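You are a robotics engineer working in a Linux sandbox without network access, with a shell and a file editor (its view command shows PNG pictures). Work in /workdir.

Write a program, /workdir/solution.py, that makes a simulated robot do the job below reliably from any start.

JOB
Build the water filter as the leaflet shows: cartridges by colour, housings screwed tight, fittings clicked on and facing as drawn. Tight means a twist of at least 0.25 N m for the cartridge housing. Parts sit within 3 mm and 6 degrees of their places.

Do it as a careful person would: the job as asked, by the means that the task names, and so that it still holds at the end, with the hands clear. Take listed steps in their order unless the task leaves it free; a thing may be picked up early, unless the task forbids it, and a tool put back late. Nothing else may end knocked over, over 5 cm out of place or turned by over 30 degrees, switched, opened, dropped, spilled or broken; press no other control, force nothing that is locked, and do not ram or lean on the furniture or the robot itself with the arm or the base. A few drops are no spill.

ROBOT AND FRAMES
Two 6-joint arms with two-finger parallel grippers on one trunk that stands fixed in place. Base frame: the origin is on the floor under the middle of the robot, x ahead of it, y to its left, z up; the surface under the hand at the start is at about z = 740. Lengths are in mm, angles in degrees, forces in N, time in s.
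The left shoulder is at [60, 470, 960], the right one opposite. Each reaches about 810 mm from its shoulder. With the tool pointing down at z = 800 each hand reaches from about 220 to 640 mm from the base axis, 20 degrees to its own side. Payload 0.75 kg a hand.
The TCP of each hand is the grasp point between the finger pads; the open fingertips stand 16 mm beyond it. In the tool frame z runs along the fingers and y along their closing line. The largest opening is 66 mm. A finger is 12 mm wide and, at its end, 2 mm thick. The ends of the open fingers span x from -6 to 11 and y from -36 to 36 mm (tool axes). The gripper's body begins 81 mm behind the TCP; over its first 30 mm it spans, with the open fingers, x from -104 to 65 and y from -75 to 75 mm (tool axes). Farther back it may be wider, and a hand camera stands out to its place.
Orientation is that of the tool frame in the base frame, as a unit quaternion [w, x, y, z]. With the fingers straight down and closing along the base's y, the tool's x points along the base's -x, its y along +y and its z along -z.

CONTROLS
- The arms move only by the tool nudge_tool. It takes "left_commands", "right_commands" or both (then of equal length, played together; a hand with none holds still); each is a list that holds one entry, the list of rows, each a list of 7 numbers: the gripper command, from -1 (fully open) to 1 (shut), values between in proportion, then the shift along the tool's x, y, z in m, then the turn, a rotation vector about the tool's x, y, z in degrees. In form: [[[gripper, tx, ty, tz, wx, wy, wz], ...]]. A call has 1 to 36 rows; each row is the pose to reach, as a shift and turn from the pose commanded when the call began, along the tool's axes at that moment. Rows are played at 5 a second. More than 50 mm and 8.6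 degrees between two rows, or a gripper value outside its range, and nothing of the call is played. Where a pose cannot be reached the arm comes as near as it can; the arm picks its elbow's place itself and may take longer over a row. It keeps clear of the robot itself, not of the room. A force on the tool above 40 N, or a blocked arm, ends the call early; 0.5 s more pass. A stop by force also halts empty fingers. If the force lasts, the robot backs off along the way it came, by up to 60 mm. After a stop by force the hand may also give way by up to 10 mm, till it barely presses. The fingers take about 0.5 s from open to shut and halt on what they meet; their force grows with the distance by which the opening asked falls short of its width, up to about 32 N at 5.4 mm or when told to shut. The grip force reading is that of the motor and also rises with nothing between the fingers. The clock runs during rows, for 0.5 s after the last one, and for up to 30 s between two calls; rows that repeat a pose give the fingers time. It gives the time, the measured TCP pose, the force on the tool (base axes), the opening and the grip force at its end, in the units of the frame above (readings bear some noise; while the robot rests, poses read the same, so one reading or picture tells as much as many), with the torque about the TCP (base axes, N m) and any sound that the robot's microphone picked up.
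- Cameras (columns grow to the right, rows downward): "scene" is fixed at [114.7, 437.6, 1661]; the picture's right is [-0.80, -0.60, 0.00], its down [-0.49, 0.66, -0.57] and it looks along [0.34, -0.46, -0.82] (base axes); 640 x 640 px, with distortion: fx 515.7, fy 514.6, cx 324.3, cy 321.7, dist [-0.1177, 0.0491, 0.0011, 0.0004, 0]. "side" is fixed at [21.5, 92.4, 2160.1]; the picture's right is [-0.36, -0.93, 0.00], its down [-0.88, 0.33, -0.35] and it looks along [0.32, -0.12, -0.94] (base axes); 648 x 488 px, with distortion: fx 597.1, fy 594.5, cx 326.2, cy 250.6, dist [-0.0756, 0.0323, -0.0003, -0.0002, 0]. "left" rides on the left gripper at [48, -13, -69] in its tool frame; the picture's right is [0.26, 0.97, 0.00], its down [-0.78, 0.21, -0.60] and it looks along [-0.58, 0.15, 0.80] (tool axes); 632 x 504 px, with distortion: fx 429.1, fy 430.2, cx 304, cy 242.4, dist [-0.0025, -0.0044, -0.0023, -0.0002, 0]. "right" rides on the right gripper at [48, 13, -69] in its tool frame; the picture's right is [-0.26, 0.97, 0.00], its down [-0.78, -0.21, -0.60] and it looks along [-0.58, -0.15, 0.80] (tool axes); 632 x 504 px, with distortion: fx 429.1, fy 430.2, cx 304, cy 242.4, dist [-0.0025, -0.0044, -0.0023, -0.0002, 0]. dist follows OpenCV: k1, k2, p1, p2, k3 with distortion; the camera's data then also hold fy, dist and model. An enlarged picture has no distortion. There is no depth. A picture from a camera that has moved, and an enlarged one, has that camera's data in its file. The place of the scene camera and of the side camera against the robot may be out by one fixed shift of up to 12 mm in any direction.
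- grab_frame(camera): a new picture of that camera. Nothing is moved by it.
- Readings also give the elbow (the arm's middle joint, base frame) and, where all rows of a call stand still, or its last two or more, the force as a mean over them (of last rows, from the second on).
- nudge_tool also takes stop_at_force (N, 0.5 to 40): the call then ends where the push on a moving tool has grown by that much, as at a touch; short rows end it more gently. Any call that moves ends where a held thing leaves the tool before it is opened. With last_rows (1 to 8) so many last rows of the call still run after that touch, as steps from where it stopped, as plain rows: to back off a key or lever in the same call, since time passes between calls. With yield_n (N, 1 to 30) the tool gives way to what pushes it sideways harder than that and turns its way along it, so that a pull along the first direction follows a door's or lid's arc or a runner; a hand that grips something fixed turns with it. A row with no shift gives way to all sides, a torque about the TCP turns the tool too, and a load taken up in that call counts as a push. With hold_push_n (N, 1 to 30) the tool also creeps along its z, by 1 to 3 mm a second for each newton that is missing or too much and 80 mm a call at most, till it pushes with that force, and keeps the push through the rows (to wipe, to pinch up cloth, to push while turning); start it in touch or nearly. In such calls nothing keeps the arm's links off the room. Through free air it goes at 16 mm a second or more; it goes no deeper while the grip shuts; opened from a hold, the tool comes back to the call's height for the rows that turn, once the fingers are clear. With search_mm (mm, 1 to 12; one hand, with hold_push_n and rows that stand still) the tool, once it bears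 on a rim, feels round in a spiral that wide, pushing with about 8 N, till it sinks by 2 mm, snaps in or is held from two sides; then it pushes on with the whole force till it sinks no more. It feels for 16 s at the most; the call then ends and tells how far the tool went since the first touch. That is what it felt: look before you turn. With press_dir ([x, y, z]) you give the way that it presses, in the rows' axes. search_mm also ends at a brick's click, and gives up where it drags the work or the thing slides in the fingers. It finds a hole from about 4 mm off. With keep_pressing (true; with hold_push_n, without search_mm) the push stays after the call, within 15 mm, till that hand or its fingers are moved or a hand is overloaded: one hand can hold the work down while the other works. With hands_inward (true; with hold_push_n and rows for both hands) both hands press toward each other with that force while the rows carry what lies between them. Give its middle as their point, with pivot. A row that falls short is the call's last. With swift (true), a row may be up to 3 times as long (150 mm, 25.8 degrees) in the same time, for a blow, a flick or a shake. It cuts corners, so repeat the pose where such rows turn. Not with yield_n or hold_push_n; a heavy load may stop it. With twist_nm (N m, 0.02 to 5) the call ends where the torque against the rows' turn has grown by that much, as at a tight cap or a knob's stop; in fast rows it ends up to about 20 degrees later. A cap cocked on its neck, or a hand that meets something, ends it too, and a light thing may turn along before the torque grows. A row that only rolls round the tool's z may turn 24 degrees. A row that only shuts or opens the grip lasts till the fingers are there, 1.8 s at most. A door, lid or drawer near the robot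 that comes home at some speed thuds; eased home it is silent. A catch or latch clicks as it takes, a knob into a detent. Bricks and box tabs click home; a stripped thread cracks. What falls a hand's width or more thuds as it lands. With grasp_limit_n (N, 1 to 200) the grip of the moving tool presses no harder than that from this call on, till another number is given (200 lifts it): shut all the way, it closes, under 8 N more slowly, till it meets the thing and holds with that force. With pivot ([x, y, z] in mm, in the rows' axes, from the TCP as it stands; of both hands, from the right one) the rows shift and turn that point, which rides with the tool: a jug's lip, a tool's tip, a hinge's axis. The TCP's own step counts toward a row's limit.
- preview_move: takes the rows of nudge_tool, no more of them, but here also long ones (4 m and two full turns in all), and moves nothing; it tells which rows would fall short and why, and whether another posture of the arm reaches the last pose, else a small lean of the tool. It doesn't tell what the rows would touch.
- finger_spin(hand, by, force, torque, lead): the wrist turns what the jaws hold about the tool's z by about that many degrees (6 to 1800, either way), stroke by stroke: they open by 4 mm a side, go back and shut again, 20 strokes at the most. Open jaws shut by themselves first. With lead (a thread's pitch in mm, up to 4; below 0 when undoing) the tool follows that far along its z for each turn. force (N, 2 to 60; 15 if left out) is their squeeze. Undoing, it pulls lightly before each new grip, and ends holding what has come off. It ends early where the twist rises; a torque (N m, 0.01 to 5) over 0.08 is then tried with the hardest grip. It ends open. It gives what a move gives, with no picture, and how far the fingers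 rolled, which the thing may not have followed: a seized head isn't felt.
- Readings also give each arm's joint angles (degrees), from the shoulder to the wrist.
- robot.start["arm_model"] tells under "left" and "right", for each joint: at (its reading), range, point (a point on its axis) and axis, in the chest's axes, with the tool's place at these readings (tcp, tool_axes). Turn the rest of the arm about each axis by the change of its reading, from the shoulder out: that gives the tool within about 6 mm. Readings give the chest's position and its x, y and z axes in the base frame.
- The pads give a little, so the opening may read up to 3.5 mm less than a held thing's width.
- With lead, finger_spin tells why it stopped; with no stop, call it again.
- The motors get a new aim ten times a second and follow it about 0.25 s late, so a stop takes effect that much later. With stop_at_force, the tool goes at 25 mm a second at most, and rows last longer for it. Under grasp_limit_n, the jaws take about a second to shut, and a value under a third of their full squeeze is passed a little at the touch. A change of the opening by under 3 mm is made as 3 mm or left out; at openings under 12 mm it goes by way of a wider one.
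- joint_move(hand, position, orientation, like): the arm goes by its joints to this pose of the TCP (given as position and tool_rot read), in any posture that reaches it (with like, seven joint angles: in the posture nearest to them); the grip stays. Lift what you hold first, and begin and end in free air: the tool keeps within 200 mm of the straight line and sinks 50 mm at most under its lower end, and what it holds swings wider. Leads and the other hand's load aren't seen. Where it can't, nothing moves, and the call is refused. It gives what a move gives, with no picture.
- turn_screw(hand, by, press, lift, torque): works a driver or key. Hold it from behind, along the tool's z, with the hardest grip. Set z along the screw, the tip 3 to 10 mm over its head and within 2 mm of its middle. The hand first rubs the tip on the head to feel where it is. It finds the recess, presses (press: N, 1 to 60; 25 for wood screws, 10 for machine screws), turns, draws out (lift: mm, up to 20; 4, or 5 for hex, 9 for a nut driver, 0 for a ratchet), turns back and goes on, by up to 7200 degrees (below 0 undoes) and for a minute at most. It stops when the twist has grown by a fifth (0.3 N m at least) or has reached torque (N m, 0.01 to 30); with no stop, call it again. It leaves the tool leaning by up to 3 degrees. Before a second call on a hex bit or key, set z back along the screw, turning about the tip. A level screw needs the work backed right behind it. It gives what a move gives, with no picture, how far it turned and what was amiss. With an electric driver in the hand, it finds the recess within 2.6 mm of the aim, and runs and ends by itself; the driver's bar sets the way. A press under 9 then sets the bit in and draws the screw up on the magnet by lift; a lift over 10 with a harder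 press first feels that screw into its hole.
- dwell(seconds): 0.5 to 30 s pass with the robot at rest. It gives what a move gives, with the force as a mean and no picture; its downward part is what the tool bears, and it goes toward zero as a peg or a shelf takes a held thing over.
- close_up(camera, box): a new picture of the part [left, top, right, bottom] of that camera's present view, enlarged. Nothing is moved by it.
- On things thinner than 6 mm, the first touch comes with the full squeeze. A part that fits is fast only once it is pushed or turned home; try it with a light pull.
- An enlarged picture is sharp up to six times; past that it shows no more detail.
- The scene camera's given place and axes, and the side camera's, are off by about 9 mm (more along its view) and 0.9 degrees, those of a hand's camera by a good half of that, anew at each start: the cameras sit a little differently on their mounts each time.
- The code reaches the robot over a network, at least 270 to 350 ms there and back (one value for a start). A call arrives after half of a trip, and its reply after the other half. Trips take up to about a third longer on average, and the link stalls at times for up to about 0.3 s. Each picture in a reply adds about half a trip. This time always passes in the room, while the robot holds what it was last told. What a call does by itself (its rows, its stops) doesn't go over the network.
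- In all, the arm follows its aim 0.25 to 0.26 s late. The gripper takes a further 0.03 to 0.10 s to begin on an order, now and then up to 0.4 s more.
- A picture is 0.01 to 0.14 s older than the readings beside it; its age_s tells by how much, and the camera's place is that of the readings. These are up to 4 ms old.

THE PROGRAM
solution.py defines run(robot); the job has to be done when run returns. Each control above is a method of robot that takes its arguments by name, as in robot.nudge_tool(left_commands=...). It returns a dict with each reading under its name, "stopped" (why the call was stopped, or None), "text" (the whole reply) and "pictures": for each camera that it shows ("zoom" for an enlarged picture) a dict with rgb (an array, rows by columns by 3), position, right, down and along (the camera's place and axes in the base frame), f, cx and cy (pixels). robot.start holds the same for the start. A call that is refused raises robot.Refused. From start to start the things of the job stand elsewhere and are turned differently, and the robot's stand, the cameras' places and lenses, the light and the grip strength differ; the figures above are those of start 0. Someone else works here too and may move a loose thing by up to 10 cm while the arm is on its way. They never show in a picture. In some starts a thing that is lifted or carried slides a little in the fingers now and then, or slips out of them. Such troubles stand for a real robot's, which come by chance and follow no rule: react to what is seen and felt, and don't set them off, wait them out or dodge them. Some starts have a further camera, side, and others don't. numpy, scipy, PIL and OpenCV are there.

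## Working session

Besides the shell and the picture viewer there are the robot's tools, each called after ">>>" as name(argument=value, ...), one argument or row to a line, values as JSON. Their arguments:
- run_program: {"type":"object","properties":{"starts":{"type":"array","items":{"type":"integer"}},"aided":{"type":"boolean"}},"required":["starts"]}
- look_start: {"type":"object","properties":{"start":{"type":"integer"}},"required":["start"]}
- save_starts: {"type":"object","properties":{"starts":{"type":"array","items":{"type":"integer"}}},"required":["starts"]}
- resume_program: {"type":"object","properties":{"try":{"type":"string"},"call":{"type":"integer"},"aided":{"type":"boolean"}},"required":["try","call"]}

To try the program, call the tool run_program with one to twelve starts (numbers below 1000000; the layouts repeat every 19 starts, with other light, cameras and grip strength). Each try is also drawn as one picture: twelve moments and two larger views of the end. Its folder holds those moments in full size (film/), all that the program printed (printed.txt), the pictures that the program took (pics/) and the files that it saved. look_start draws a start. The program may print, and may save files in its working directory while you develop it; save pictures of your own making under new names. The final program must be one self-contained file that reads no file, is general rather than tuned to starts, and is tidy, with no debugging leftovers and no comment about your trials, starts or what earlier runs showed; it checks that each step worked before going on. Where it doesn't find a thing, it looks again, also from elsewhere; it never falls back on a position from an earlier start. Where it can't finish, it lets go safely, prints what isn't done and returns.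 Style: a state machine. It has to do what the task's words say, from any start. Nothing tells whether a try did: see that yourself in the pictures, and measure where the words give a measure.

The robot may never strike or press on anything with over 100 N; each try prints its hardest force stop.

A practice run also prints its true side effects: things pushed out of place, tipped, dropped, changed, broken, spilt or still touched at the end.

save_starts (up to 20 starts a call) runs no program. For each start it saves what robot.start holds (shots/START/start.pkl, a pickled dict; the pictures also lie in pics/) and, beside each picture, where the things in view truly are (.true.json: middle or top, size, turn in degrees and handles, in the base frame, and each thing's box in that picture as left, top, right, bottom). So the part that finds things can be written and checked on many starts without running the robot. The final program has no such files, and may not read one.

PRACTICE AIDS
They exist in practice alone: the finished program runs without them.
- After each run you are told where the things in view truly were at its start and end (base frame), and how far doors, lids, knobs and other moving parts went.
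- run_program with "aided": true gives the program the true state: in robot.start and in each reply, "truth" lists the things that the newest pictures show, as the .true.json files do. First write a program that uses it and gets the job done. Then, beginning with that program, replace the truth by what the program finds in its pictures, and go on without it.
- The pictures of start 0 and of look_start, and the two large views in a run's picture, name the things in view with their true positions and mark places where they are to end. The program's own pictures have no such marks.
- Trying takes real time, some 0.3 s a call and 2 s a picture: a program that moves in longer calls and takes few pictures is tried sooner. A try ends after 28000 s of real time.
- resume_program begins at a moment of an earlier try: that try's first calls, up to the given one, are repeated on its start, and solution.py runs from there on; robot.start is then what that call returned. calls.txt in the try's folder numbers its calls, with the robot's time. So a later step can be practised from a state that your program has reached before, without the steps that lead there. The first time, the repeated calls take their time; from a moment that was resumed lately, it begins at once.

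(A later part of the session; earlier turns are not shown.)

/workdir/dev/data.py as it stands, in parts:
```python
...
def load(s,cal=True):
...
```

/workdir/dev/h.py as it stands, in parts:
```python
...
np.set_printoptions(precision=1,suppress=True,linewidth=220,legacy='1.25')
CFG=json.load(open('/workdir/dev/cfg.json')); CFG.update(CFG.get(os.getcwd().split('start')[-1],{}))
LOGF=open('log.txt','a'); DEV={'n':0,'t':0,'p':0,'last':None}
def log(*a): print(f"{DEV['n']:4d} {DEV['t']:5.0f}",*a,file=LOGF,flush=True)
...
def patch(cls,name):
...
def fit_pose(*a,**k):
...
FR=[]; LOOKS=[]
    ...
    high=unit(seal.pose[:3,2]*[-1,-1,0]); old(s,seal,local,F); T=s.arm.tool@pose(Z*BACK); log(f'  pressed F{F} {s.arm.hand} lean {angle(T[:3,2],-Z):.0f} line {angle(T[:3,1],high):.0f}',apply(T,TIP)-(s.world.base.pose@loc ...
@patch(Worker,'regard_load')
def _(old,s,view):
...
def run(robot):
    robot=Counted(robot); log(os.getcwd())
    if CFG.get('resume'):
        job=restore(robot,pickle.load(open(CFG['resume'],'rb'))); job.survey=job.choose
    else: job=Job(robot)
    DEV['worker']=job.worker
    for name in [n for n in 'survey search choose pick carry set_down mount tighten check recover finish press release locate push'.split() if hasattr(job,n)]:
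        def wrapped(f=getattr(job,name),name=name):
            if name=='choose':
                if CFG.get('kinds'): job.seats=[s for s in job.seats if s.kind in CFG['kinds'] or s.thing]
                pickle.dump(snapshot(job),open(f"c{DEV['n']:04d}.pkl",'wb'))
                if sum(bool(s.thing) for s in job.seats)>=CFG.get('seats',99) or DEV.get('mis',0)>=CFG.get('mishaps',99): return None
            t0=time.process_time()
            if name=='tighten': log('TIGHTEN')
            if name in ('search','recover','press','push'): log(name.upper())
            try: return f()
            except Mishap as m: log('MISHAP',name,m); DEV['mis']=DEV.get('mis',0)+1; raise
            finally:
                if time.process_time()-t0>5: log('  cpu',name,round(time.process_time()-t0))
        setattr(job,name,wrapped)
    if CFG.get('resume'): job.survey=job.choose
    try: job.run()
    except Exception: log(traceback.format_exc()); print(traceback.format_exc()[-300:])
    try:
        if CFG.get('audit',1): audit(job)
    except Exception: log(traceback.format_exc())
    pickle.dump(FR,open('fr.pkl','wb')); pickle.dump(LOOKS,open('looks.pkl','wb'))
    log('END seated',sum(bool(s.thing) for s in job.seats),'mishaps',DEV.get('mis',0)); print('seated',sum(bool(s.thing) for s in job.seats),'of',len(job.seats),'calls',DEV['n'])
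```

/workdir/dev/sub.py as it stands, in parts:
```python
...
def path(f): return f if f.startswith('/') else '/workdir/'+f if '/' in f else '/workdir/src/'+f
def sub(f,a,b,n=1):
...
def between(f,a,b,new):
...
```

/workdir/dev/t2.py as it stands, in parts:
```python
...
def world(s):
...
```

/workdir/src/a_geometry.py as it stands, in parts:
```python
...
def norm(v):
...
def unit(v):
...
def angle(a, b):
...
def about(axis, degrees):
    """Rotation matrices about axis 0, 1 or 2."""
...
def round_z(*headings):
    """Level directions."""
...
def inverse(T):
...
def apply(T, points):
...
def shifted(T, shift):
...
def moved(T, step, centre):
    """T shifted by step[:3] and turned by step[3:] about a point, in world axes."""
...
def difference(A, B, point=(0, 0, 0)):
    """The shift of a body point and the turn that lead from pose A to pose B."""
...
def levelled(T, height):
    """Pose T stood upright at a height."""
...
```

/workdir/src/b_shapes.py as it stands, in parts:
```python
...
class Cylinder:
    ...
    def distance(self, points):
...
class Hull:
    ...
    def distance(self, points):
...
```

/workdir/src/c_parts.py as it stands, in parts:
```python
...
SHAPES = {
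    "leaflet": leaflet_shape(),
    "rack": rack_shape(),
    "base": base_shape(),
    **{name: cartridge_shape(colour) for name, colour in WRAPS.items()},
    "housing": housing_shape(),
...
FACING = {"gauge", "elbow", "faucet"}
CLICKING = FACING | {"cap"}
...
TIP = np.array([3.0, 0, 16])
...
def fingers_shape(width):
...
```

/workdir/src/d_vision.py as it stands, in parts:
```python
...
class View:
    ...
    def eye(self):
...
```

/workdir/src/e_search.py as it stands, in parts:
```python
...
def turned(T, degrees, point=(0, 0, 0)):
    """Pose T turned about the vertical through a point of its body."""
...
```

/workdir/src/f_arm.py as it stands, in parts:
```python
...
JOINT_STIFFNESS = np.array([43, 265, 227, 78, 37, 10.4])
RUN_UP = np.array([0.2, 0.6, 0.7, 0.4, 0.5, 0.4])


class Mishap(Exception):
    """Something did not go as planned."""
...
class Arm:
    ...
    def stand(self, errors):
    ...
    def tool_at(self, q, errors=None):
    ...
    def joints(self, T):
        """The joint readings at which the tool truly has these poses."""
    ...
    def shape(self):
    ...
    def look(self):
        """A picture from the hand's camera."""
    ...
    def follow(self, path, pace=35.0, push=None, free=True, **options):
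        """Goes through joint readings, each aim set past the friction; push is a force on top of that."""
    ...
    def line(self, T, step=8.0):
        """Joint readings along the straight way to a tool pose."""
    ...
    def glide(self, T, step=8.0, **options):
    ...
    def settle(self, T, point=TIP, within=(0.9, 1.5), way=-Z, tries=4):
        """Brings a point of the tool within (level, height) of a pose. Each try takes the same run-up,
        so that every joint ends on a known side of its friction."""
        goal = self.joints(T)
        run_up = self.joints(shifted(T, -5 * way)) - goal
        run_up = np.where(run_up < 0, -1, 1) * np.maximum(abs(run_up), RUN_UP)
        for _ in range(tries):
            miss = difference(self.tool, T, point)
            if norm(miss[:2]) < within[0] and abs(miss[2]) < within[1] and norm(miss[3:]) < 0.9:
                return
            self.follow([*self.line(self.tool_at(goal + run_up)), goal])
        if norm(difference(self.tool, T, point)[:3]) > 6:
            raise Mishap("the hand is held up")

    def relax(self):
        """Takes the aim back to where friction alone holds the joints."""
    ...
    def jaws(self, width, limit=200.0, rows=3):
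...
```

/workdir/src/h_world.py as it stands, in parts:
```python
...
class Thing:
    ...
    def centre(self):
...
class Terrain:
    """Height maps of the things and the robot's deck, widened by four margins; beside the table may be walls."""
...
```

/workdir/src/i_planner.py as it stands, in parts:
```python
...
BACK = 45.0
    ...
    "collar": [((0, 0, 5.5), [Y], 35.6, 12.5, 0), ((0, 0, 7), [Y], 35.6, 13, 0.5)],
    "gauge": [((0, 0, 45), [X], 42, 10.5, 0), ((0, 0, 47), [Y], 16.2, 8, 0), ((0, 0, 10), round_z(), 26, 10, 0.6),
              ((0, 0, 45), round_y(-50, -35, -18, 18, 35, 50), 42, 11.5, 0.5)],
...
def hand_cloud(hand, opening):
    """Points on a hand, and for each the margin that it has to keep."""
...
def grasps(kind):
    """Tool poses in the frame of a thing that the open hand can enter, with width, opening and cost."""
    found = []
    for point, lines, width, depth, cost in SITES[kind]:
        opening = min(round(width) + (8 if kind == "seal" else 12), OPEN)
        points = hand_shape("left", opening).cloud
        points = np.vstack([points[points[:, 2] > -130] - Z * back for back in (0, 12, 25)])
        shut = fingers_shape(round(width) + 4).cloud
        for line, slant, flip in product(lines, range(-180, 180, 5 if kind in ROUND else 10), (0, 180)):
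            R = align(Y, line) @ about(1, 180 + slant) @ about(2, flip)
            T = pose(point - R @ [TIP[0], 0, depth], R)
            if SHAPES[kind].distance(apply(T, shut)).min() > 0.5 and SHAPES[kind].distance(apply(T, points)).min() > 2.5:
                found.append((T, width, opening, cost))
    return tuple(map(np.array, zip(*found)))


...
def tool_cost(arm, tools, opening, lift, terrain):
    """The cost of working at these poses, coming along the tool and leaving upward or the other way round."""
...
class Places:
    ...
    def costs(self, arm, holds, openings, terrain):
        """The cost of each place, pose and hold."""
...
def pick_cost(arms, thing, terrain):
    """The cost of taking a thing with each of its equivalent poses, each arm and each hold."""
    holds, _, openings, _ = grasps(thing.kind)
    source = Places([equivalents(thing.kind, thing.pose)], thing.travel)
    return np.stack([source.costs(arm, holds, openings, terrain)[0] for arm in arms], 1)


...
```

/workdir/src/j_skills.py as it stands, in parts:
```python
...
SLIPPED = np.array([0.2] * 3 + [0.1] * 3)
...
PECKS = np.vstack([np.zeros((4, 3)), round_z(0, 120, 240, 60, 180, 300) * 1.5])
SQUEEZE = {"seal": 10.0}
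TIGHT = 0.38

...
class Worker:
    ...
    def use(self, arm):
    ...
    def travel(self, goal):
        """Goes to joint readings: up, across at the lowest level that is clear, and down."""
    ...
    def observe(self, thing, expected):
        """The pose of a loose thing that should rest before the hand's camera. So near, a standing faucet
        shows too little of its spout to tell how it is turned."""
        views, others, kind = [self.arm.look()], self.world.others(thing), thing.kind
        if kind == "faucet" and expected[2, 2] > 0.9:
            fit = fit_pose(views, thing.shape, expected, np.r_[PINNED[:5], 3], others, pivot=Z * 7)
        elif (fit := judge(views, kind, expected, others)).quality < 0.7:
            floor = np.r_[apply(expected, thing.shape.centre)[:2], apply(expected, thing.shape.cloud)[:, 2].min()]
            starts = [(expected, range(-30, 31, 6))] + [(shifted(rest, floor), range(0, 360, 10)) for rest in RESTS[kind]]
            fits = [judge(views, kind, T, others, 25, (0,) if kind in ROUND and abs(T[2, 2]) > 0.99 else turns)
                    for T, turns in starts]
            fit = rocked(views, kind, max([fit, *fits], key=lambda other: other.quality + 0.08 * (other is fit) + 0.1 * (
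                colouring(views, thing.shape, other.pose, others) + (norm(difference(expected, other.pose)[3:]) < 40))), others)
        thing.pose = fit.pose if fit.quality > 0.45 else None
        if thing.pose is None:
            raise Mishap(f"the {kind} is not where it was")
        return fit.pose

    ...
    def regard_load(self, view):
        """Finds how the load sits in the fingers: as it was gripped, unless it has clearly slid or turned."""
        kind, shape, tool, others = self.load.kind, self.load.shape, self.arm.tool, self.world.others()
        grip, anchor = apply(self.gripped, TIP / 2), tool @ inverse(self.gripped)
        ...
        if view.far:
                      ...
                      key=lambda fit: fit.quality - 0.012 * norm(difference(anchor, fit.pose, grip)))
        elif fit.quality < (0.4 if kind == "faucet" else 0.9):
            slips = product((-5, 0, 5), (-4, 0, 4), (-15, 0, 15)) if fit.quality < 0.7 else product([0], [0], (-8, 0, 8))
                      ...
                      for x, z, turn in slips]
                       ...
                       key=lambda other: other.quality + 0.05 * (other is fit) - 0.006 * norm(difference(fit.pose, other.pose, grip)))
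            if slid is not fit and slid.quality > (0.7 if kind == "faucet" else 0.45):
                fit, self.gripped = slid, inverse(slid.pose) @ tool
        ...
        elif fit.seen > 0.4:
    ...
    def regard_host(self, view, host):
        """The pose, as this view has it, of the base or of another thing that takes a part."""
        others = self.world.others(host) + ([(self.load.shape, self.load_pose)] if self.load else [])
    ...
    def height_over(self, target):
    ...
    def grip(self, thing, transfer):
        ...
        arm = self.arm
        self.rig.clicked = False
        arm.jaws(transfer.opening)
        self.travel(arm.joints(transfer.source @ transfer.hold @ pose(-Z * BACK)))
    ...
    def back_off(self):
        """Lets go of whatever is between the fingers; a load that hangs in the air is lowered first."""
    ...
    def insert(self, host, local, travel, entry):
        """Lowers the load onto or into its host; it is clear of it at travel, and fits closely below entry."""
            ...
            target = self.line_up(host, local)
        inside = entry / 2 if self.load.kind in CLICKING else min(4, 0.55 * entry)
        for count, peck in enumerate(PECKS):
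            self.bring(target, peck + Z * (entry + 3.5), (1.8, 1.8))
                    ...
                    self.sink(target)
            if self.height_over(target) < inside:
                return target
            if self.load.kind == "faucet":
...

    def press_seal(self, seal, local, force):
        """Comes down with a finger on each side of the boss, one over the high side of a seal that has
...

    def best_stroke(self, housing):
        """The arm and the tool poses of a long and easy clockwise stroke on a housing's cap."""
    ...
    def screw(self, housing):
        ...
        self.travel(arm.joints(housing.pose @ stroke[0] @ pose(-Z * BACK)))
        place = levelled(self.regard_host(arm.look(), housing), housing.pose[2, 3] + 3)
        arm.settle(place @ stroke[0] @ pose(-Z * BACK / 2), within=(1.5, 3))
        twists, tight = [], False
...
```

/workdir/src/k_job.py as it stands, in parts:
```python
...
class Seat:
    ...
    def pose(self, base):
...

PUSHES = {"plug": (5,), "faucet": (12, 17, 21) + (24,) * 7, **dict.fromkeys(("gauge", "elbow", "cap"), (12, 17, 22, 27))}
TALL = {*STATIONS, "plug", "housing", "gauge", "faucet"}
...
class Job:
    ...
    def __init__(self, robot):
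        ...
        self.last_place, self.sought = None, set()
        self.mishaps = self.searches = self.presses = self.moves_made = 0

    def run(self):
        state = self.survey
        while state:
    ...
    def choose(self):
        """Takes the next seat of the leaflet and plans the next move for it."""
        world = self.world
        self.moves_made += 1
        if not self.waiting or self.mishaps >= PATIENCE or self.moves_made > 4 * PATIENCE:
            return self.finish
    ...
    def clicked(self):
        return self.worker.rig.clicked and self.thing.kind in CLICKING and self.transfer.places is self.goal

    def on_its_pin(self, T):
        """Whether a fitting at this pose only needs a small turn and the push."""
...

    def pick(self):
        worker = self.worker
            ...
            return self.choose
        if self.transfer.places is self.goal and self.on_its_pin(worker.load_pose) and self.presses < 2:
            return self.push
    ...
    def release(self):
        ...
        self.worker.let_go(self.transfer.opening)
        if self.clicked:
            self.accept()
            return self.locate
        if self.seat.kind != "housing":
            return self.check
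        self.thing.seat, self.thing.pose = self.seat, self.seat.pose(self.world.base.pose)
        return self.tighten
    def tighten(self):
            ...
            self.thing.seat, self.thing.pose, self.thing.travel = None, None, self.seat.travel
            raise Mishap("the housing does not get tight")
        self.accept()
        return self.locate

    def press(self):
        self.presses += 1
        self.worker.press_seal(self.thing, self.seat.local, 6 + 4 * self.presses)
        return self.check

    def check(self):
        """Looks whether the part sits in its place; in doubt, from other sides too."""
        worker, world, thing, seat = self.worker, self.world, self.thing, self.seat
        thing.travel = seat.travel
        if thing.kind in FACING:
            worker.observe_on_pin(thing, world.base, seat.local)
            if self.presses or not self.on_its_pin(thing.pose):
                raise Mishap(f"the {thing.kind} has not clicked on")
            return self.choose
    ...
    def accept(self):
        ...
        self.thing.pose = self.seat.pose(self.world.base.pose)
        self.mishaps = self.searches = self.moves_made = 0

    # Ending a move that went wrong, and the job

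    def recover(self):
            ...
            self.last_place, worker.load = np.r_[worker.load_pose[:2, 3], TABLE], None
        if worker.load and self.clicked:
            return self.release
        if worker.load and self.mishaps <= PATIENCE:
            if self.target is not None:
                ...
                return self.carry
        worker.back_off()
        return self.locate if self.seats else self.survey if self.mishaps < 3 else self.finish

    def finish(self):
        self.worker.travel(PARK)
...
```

View /workdir/v/a.jpg

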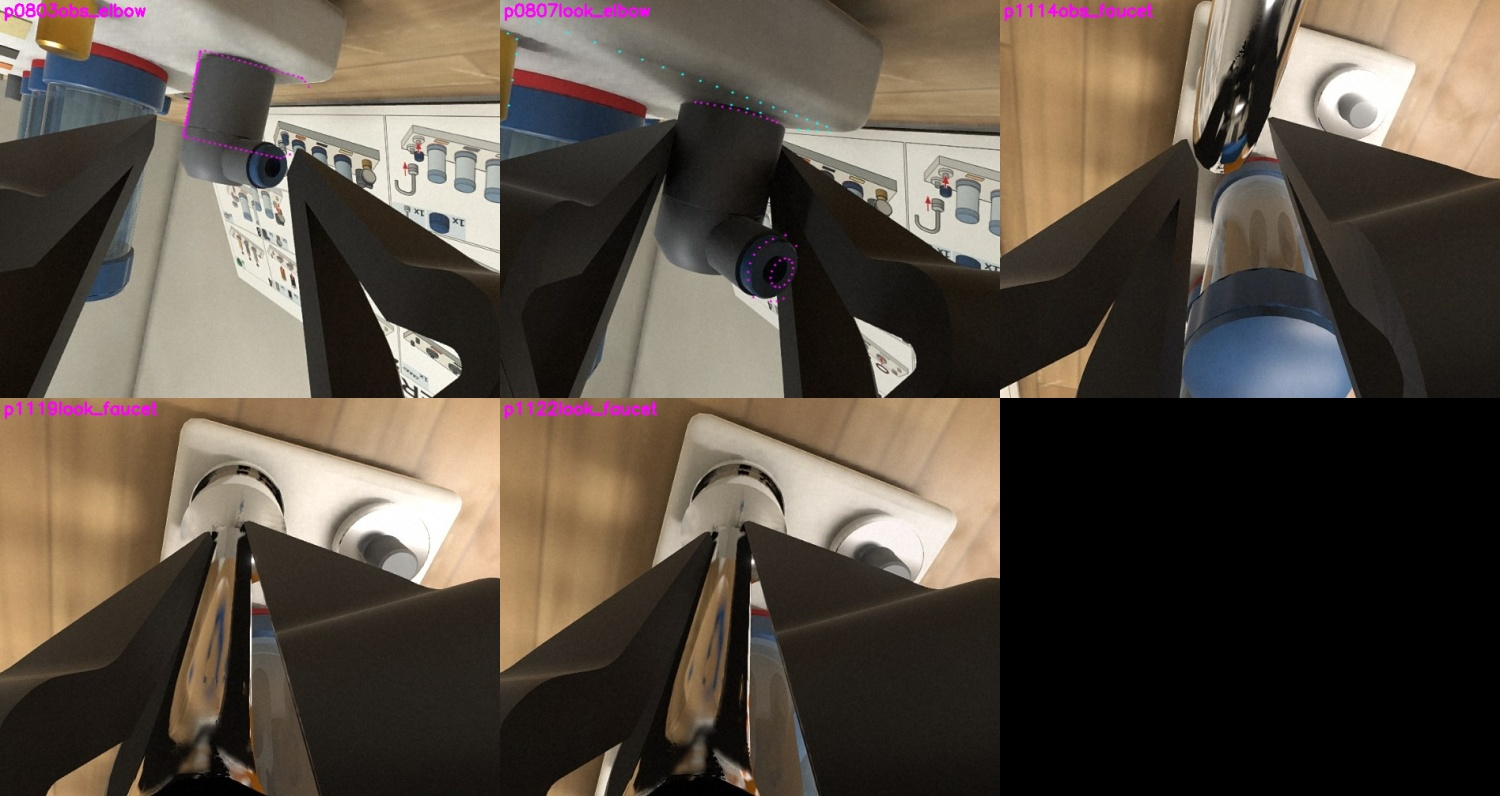

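```bash
cd /workdir; grep -h "TRANSFER \(housing\|faucet\|gauge\)" runs/04[23]*/log.txt | grep -v "tilt [01] at" | sed 's/  */ /g;s/from \[[^]]*\]//;s/\[[^]]*\]//' | cut -d' ' -f5- | sort | cut -c1-100; cat dev/sub.py; sed -n 1,200p src/d_vision.py
```

```text
faucet right  tilt 1 lean 10 w 10.8 -> SEAT  tilt 0 lean 10 cost 0.4
faucet right  tilt 102 lean 42 w 10.8 -> STAND  tilt 0 lean 60 cost 9.6
faucet right  tilt 7 lean 7 w 10.8 -> SEAT  tilt 0 lean 0 cost 0.1
faucet right  tilt 85 at 40 lean 37 w 10.8 -> STAND  tilt 0 lean 50 cost 8.7
faucet right  tilt 94 at 16 lean 44 w 32.0 -> STAND  tilt 0 lean 50 cost 9.2
faucet right  tilt 96 lean 36 w 10.8 -> STAND  tilt 0 lean 60 cost 8.6
faucet right  tilt 97 lean 37 w 10.8 -> STAND  tilt 0 lean 60 cost 8.9
faucet right  tilt 98 at 16 lean 9 w 32.0 -> table  tilt 96 lean 15 cost 6.7
faucet right  tilt 98 at 40 lean 49 w 10.8 -> STAND  tilt 0 lean 50 cost 9.1
gauge left  tilt 0 lean 10 w 16.2 -> SEAT  tilt 0 lean 10 cost 0.1
gauge left  tilt 95 at 45 lean 35 w 42.0 -> table  tilt 0 lean 60 cost 6.1
gauge left  tilt 97 at 44 lean 47 w 42.0 -> table  tilt 0 lean 50 cost 5.8
gauge right  tilt 0 lean 40 w 42.0 -> SEAT  tilt 0 lean 40 cost 1.6
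gauge right  tilt 96 at 44 lean 36 w 42.0 -> table  tilt 0 lean 60 cost 8.3
gauge right  tilt 96 at 45 lean 36 w 42.0 -> table  tilt 0 lean 60 cost 6.1
gauge right  tilt 96 lean 36 w 42.0 -> table  tilt 0 lean 60 cost 8.1
gauge right  tilt 97 at 11 lean 4 w 26.0 -> table  tilt 96 lean 4 cost 10.0
gauge right  tilt 97 lean 37 w 42.0 -> table  tilt 0 lean 60 cost 6.5
housing left  tilt 90 lean 35 w 55.0 -> SEAT  tilt 0 lean 55 cost 1.8
housing left  tilt 90 lean 35 w 55.0 -> SEAT  tilt 0 lean 55 cost 1.8
housing right  tilt 0 lean 15 w 55.0 -> SEAT  tilt 0 lean 15 cost 0.2
housing right  tilt 0 lean 20 w 55.0 -> SEAT  tilt 0 lean 20 cost 0.3
housing right  tilt 0 lean 30 w 55.0 -> SEAT  tilt 0 lean 30 cost 0.7
housing right  tilt 89 at 96 lean 36 w 55.0 -> SEAT  tilt 0 lean 55 cost 2.0
housing right  tilt 89 at 97 lean 24 w 55.0 -> SEAT  tilt 0 lean 65 cost 2.9
housing right  tilt 90 at 56 lean 18 w 50.5 -> SEAT  tilt 0 lean 75 cost 3.0
housing right  tilt 90 at 56 lean 33 w 50.5 -> SEAT  tilt 0 lean 75 cost 4.3
housing right  tilt 90 at 57 lean 25 w 50.5 -> SEAT  tilt 0 lean 75 cost 4.8
housing right  tilt 90 at 96 lean 35 w 55.0 -> SEAT  tilt 0 lean 55 cost 1.8
housing right  tilt 90 lean 15 w 55.0 -> SEAT  tilt 0 lean 75 cost 2.6
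housing right  tilt 90 lean 33 w 50.5 -> SEAT  tilt 0 lean 75 cost 4.3
housing right  tilt 91 lean 22 w 50.5 -> table  tilt 90 lean 20 cost 6.7
right  tilt 5 at 40 lean 6 w 10.8 -> SEAT  tilt 0 lean 10 cost 0.8
right  tilt 97 at 39 lean 37 w 10.8 -> STAND  tilt 0 lean 60 cost 9.6
import os
def path(f): return f if f.startswith('/') else '/workdir/'+f if '/' in f else '/workdir/src/'+f
def sub(f,a,b,n=1):
    f=path(f); s=open(f).read(); assert a in s,(f,a); assert n!=1 or s.count(a)==1,(f,a,s.count(a)); open(f,'w').write(s.replace(a,b))
def between(f,a,b,new):
    f=path(f); s=open(f).read(); assert s.count(a)==1,(a,s.count(a)); i=s.index(a); j=s.index(b,i+1) if b else len(s); open(f,'w').write(s[:i]+new+s[j:])


# ---------------------------------------------------------------- vision

class View:
    """A picture with the pose of its camera."""

    def __init__(self, picture):
        self.rgb = np.ascontiguousarray(picture["rgb"], np.uint8)
        self.size = np.array(self.rgb.shape[1::-1])
        self.focal = np.array([picture["f"], picture.get("fy", picture["f"])], float)
        self.middle = np.array([picture["cx"], picture["cy"]], float)
        self.lens = np.array(picture.get("dist", np.zeros(5)), float)
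        u, _, v = np.linalg.svd(np.array([picture["right"], picture["down"], picture["along"]]).T)
        self.given = pose(picture["position"], u @ v)
        self.pose = self.given
        self.screens, self.far = [], False
        tints = tint(self.rgb[::8, ::8]).reshape(-1, 3)
        self.wood = WOOD
        for width in (0.14, 0.08, 0.08):
            near = (norm(tints[:, :2] - self.wood[:2]) < width) & (tints[:, 2] > 4)
            self.wood = np.median(tints[near], 0) if near.mean() > 0.05 else self.wood
        self.wood = self.wood.astype(np.float32)

    @property
    def eye(self):
        return self.pose[:3, 3]

    def pixels(self, points):
        q = (points - self.eye) @ self.pose[:3, :3]
        x = q[..., :2] / np.maximum(q[..., 2:], 1e-2)
        if self.lens.any():
            k1, k2, p1, p2, k3 = self.lens
            r, a, b = np.minimum(dot(x, x), 2), x[..., 0], x[..., 1]
            x = x * (1 + r * (k1 + r * (k2 + r * k3)))[..., None] + np.stack(
                [2 * p1 * a * b + p2 * (r + 2 * a * a), p1 * (r + 2 * b * b) + 2 * p2 * a * b], -1)
        return x * self.focal + self.middle

    def rays(self, pixels):
        x = (np.asarray(pixels, float) - self.middle) / self.focal
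        x = cv2.undistortPoints(x.reshape(-1, 1, 2), np.eye(3), self.lens)[:, 0]
        return np.c_[x, np.ones(len(x))] @ self.pose[:3, :3].T

    def on_level(self, pixels, height):
        rays = self.rays(pixels)
        return self.eye + rays * (height - self.eye[2]) / np.minimum(rays[:, 2:], -1e-3)

    def scale(self, point):
        """Pixels for each mm at a point."""
        return self.focal[0] / max((point - self.eye) @ self.pose[:3, 2], 10)

    def inside(self, pixels, border=4):
        return ((pixels >= border) & (pixels < self.size - 1 - border)).all(-1)

    def hidden(self, points, others, grow=1.0):
        """Which points lie behind the other things, given as (shape, pose)."""
        hidden = np.zeros(len(points), bool)
        rays = unit(points - self.eye)
        for shape, T in [*others, *self.screens]:
            centre = apply(T, shape.centre) - self.eye
            near = ~hidden & (norm(np.cross(rays, centre)) < shape.size + 3)
            if near.any():
                into = inverse(T)
                start = points[near] - rays[near] * (grow + 1.5)
                hidden[near] = shape.hides(apply(into, start), apply(into, self.eye), grow)
        return hidden

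    def sample(self, pixels):
        pixels = pixels.astype(np.float32)
        return cv2.remap(self.rgb, pixels[..., 0], pixels[..., 1], cv2.INTER_LINEAR,
                         borderMode=cv2.BORDER_REPLICATE).astype(np.float32)

    def likeness(self, rgb, colour):
        """How well pixels match a colour, in the light or in the shade; chrome may mirror anything."""
        tints = tint(rgb) - self.wood
        match = np.maximum(likeness(tints, colour), 0.9 * likeness(tints + np.float32(Z * 0.6), colour))
        return np.maximum(match, 0.6 * (colour == COLOURS.index("chrome")))

    def shows(self, shape, T, others):
        """How well each mark of a shape that is in sight has its colour."""
        marks = shape.marks[~shape.hides(shape.marks[:, :3], apply(inverse(T), self.eye), -3.5)]
        points = apply(T, marks[:, :3])
        pixels = self.pixels(points)
        match = self.likeness(self.sample(pixels[None])[0], marks[:, 3].astype(int))
        return match[self.inside(pixels) & ~self.hidden(points, others)]


class Outline:
    """The edge samples of a shape at a pose that a view should show."""

    def __init__(self, view, shape, T, others=()):
        points, along, outward, colours, shown = shape.edges(apply(inverse(T), view.eye))
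        index = np.flatnonzero(shown)
        self.whole = max(len(index), 1)
        points = apply(T, points[index])
        pixels = view.pixels(points)
        keep = view.inside(pixels)
        keep[keep] = ~view.hidden(points[keep], others)
        self.index = index[keep]
        self.points, self.pixels, self.colours = points[keep], pixels[keep], colours[self.index]
        along, outward = (view.pixels(self.points + 0.05 * v[self.index] @ T[:3, :3].T) - self.pixels
                          for v in (along, outward))
        normals = unit(np.c_[along[:, 1], -along[:, 0]])
        self.normals = normals * np.where(dot(outward, normals) < 0, -1, 1)[:, None]
        self.view = view

    def __len__(self):
        return len(self.index)

    def measure(self, reach, depth):
        """Offset along each normal to the likeliest edge within reach, its contrast, and how well
        the colour fits at that depth within it."""
        steps = np.arange(-reach - depth, reach + 3, dtype=float)
        line = self.pixels[:, None] + self.normals[:, None] * steps[:, None]
        along = self.normals[:, None, ::-1] * [1.5, -1.5]
        profile = sum(self.view.sample(line + k * along) for k in (-1, 0, 1)) / 3
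        colour = self.view.likeness(profile[:, :2 * reach + 1], self.colours[:, None])
        profile, steps = profile[:, depth - 2:], steps[depth:-2]
        slope = norm(profile[:, 2:] - profile[:, :-2]) * 160 / (profile[:, 1:-1].mean(2) + 40)
        before, here, after = slope[:, :-2], slope[:, 1:-1], slope[:, 2:]
        peaks = here * (here >= after) * (here > before)
        best = (np.sqrt(np.minimum(peaks, 60)) * (0.4 + colour) * np.exp(-(steps / reach) ** 2)).argmax(1)
        pick = np.arange(len(best)), best
        bend = np.minimum(before[pick] - 2 * here[pick] + after[pick], -1e-6)
        return steps[best] + np.clip((before[pick] - after[pick]) / (2 * bend), -1, 1), peaks[pick], colour[pick]

    def gradient(self, centre):
        """Pixels along each normal for each mm and degree that the shape moves; from afar, distance doesn't show."""
        base = self.pixels
        shift = np.stack([dot(self.view.pixels(self.points + 0.01 * e) - base, self.normals) / 0.01
                          for e in np.eye(3)], 1)
        ray = unit(centre - self.view.eye) * self.view.far
        return np.hstack([shift - np.outer(shift @ ray, ray), np.radians(np.cross(self.points - centre, shift))])


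class Fit:
    """A fitted pose, the share of edges that agree with it, and its information matrix."""

    def __init__(self, T, quality=0.0, seen=0.0, information=np.zeros((6, 6))):
        self.pose, self.quality, self.seen, self.information = T, quality, seen, information


def fit_pose(views, shape, T, stiffness, others=(), reach=4.0, anchor=None, rounds=8, pivot=None):
    """Moves a shape onto the edges in the views; stiffness ties it, about a pivot, to the anchor pose.
    The outline may also swell a little, so that its size is not taken for its distance."""
    anchor, pivot = T if anchor is None else anchor, shape.centre if pivot is None else pivot
    stiffness = np.diag(np.r_[stiffness, 16] + 1e-3)
    fit = Fit(T)
    for share in np.minimum(np.geomspace(1.4, 0.15, rounds), 1):
        centre = apply(T, pivot)
        rows, whole = [], 0
        for view in views:
            outline = Outline(view, shape, T, others)
            whole += outline.whole
            if len(outline):
                scale = view.scale(apply(T, shape.centre))
                span = int(np.clip(reach * share * scale, 3, 30))
                fine = max(1.0, 0.3 * scale)
                sizes = np.tile([scale, max(span / 4, 0.8 * fine), fine], (len(outline), 1))
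                rows.append(np.c_[outline.gradient(centre), sizes, *outline.measure(span, int(2.5 + 0.6 * scale))])
        if sum(map(len, rows)) < 10:
            return Fit(T)
        rows = np.vstack(rows)
        J, (spread, fine, offset, contrast, colour) = rows[:, :7], rows[:, 7:].T
        pull = stiffness @ np.r_[difference(T, anchor, pivot), 0]
        step = np.zeros(7)
        for _ in range(4):
            weight = np.minimum(contrast / 20, 1) * (0.3 + 0.7 * colour) / 4 / (spread ** 2 + (offset - J @ step) ** 2)
            information = J.T @ (J * weight[:, None])
            step = np.linalg.solve(information + stiffness, J.T @ (weight * offset) + pull)
        T = moved(T, step[:6], centre)
        agree = (abs(offset - J @ step) < 1.2 * fine) & (contrast > 6)
        fit = Fit(T, (agree * (0.4 + 0.6 * colour)).mean(), len(rows) / whole, information[:6, :6])
    return fit


def best(fits):
    return max(fits, key=lambda fit: fit.quality)
```

```bash
cd /workdir/dev; cat > /tmp/e.py <<'E'
import sys; sys.path.insert(0,'/workdir/dev')
from sub import *
J='j_skills.py'
sub(J,'''        """The pose of a loose thing that should rest before the hand's camera. So near, a standing faucet
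        shows too little of its spout to tell how it is turned."""
        views, others, kind = [self.arm.look()], self.world.others(thing), thing.kind
        if kind == "faucet" and expected[2, 2] > 0.9:
''','''        """The pose of a loose thing that should rest before the hand's camera. How a fitting on a pin is
        turned is known better than this one view could tell."""
        views, others, kind = [self.arm.look()], self.world.others(thing), thing.kind
        if kind in FACING and expected[2, 2] > 0.9 and (thing.travel or kind == "faucet"):
''')
between(J,'''        elif fit.quality < (0.4 if kind == "faucet" else 0.9):''','''            if slid is not fit and''','''        elif fit.quality < (0.4 if kind == "faucet" else 0.8 if kind in FACING else 0.7) and fit.seen > 0.2:
            starts = [tool @ moved(np.eye(4), np.array([x, 0, z, 0, turn, 0.0]), TIP / 2) @ inverse(self.hold)
                      for x, z, turn in product((-5, 0, 5), (-4, 0, 4), (-15, 0, 15))]
            starts += [self.load_pose @ pose(R=about(2, turn)) for turn in (-10, -5, 5, 10) if kind in FACING]
            slid = max([fit, *(fit_pose([view], shape, T, SLIPPED, others, pivot=grip) for T in starts)],
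                       key=lambda other: other.quality + 0.08 * (other is fit) - 0.013 * norm(difference(fit.pose, other.pose, grip)))
''')
sub(J,'''        inside = entry / 2 if self.load.kind in CLICKING else min(4, 0.55 * entry)
''','')
sub(J,'''            if self.height_over(target) < inside:
''','''            if self.height_over(target) < min(0.55 * entry, entry if count > 1 or self.load.kind in CLICKING else 4):
''')
between(J,'''    def press_seal(self''','''    def best_stroke''','''    def hover(self, thing, tools, opening, cost):
        """Takes a hand to just over the best of these poses for pressing on a part; returns that pose."""
        base, terrain = self.world.base, Terrain(self.world, thing)
        cost = np.array([cost + tool_cost(arm, tools, opening, 28, terrain) + 0.5 * (arm is not self.arm) for arm in self.arms])
        if cost.min() == np.inf:
            raise Mishap(f"no arm can press the {thing.kind}")
        hand, index = np.unravel_index(cost.argmin(), cost.shape)
        self.use(self.arms[hand])
        arm, local = self.arm, inverse(base.pose) @ tools[index]
        arm.jaws(opening)
        self.travel(arm.joints(shifted(tools[index], Z * 28)))
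        arm.settle(shifted(tools[index], Z * 14), within=(3, 4))
        tool = self.regard_host(arm.look(), base) @ local
        arm.settle(shifted(tool, Z * 4), within=(0.9, 3), tries=6)
        return tool

    def press_seal(self, seal, local, force):
        """Comes down with a finger on each side of the boss, one over the high side of a seal that has
        wedged on it, and presses the seal onto the deck."""
        R, high = PRESSING, unit(seal.pose[:3, 2] * [-1, -1, 0])
        along = R[:, :, 1] @ high
        middle = apply(self.world.base.pose, local[:3, 3]) + 5 * high - 6.7 * along[:, None] * R[:, :, 1]
        tool = self.hover(seal, pose(middle + Z * 22 - R @ TIP, R), 48, 4 * (1 - along ** 2))
        self.arm.glide(shifted(tool, -Z * 16), free=False)
        self.arm.glide(shifted(self.arm.tool, -Z * 3), free=False, push=-Z * force)
        self.arm.glide(self.arm.tool @ pose(-Z * BACK))

    def press_top(self, thing, local):
        """Presses on the top of a fitting with the shut fingers, harder and harder, till it clicks."""
        R, top = PRESSING, apply(self.world.base.pose @ local, Z * (thing.shape.cloud[:, 2].max() + 1))
        lowest = TIP - X * np.clip(R[:, 2, :1] * 20, -4.5, 4.5)
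        tool = self.hover(thing, pose(top - np.einsum("nij,nj->ni", R, lowest), R), 0, 0)
        self.arm.glide(shifted(tool, -Z * 2), free=False)
        for force in PUSHES[thing.kind]:
            if not self.rig.clicked:
                self.arm.glide(shifted(self.arm.tool, -Z * 2), free=False, push=-Z * force)
        self.arm.relax()
        self.arm.glide(shifted(self.arm.tool, Z * 25))

''')
sub(J,'''SQUEEZE = {"seal": 10.0}
''','''PRESSING = (about(2, np.arange(0, 360, 15))[:, None] @ about(1, np.arange(120, 241, 10))).reshape(-1, 3, 3)
SQUEEZE = {"seal": 10.0}
PUSHES = {"plug": (5,), "faucet": (12, 17, 21) + (24,) * 9, **dict.fromkeys(("gauge", "elbow", "cap"), (12, 17, 21, 25))}
''')
sub(J,'''        self.rig.clicked = False
''','')
sub(J,'''        place = levelled(self.regard_host(arm.look(), housing), housing.pose[2, 3] + 3)
''','''        place = shifted(self.regard_host(arm.look(), self.world.base) @ housing.seat.local, Z * 3)
''')
sub(J,'''        """The pose, as this view has it, of the base or of another thing that takes a part."""''','''        """The pose, as this view has it, of the base or of the faucet's stand."""''')
K='k_job.py'
between(K,'PUSHES = {','TALL =','')
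sub(K,'''        world = self.world
        self.moves_made += 1
''','''        world, self.worker.rig.clicked = self.world, False
        self.moves_made += 1
''')
sub(K,'''        return self.worker.rig.clicked and self.thing.kind in CLICKING and self.transfer.places is self.goal
''','''        return self.worker.rig.clicked and self.seat and self.thing.kind == self.seat.kind in CLICKING
''')
sub(K,'self.on_its_pin(worker.load_pose) and self.presses < 2','self.on_its_pin(worker.load_pose) and self.presses < 3')
between(K,'''    def press(self):''','''    def check(self)''','''    def press(self):
        """Presses a part home that has been let go in its place."""
        self.presses += 1
        if self.thing.kind == "seal":
            self.worker.press_seal(self.thing, self.seat.local, 6 + 4 * self.presses)
        else:
            self.worker.press_top(self.thing, self.seat.local)
        return self.accept if self.clicked else self.check

''')
sub(K,'''        if self.clicked:
            self.accept()
            return self.locate
''','''        if self.clicked:
            return self.accept
''')
sub(K,'''            raise Mishap("the housing does not get tight")
        self.accept()
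        return self.locate
''','''            raise Mishap("the housing does not get tight")
        return self.accept
''')
sub(K,'''            if self.presses or not self.on_its_pin(thing.pose):
                raise''','''            if self.on_its_pin(thing.pose, 2.5) and thing.kind != "faucet" and self.presses < 3:
                return self.press
            if self.presses or not self.on_its_pin(thing.pose):
                raise''')
between(K,'''    def on_its_pin''','''    def pick(''','''    def on_its_pin(self, T, turn=30):
        """Whether a fitting at this pose only needs the push, after a turn of so much at the most."""
        miss = difference(self.seat.pose(self.world.base.pose), T)
        return self.thing.kind == self.seat.kind in FACING and norm(miss[:3]) < 7 and norm(miss[3:5]) < 20 and abs(miss[5]) < turn

''')
sub(K,'''            self.accept()
            return self.choose
        thing.pose = fit.pose if fit.quality > 0.45 else None
        if thing.kind == "seal" and thing.pose is not None and self.presses < 4:
''','''            return self.accept
        thing.pose = fit.pose if fit.quality > 0.45 else None
        if (sits or thing.kind == "seal" and thing.pose is not None) and self.presses < 4:
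''')
sub(K,'''        self.mishaps = self.searches = self.moves_made = 0

    # Ending''','''        self.mishaps = self.searches = self.presses = self.moves_made = 0
        return self.locate if self.seat.kind in CLICKING | {"housing"} else self.choose

    # Ending''')
sub(K,'''        worker.back_off()
        return self.locate if''','''        worker.back_off()
        if self.clicked and not self.seat.thing:
            return self.accept
        return self.locate if''')
sub(K,'''        if worker.load and self.clicked:
            return self.release
        if worker.load and self.mishaps''','''        if worker.load and self.clicked:
            return self.release
        if worker.load and self.mishaps''')
sub('f_arm.py','''            self.follow([*self.line(self.tool_at(goal + run_up)), goal])
''','''            self.follow([*self.line(self.tool_at(goal + run_up)), goal])
            if self.force[2] > TOUCH:
                break
''')
sub('f_arm.py','''RUN_UP = np.array([0.2, 0.6, 0.7, 0.4, 0.5, 0.4])
''','''RUN_UP = np.array([0.2, 0.6, 0.7, 0.4, 0.5, 0.4])
TOUCH = 10.0
''')
P='i_planner.py'
sub(P,'((0, 0, 10), round_z(), 26, 10, 0.6)','((0, 0, 12), round_z(), 26, 11, 0.6)')
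sub(P,'''        shut = fingers_shape(round(width) + 4).cloud
''','''        shut = fingers_shape(round(width) + 4).cloud
        margin = np.where((shut[:, 2] < -12) & (kind == "elbow"), 3.5, 0.5)
''')
sub(P,'''SHAPES[kind].distance(apply(T, shut)).min() > 0.5 and''','''(SHAPES[kind].distance(apply(T, shut)) > margin).all() and''')
sub(P,'''    """The cost of taking a thing with each of its equivalent poses, each arm and each hold."""
''','''    """The cost of taking a thing with each of its equivalent poses, each arm and each hold. A housing is
    heavy enough to swing down in fingers that hold it by one end."""
''')
sub(P,'''    return np.stack([source.costs(arm, holds, openings, terrain)[0] for arm in arms], 1)
''','''    lever = norm(apply(thing.pose @ holds, TIP / 2)[:, :2] - thing.centre[:2]) * (thing.kind == "housing")
    return np.stack([source.costs(arm, holds, openings, terrain)[0] for arm in arms], 1) + (lever / 27) ** 2
''')
sub('dev/h.py',"release locate push'.split()","release locate push accept'.split()")
sub('dev/h.py','''@patch(Worker,'regard_load')''','''@patch(Worker,'press_top')
def _(old,s,thing,local):
    try: old(s,thing,local)
    finally:
        top=apply(s.world.base.pose@local,Z*thing.shape.cloud[:,2].max()); k=max(range(len(FR)-7,len(FR)),key=lambda k:FR[k][8][2]); T=s.arm.tool_at(FR[k][6])
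        log(f'  topped {thing.kind} {s.arm.hand} lean {angle(T[:3,2],-Z):.0f} click {s.rig.clicked}',apply(T,TIP)-top,FR[k][8])
@patch(Worker,'regard_load')''')
E
python3 /tmp/e.py; cd ..; dev/build.sh dev/h.py; python3 - <<'E'
import sys; sys.path.insert(0,'/workdir/dev')
from core import *
for k in ('elbow','gauge'):
    h,w,o,c=grasps(k); print(k,[(x,int((c==x).sum())) for x in sorted(set(c))])
print(fingers_shape(0).size, hand_cloud('left',0)[0].shape)
import pickle
F=[]
for f in glob.glob('/workdir/runs/043*/fr.pkl'):
    F+=[r[8][2] for r in pickle.load(open(f,'rb')) if len(r[4])>3 and r[7]]
print(np.percentile(F,[50,80,90,95,98]))
E
```

```text
2662 solution.py
elbow [(np.float64(0.0), 216), (np.float64(0.4), 656), (np.float64(0.8), 144)]
gauge [(np.float64(0.0), 144), (np.float64(0.5), 268), (np.float64(0.6), 712)]
59.00739360453061 (454, 3)
[1.2  2.7  3.6  5.7  9.66]
```

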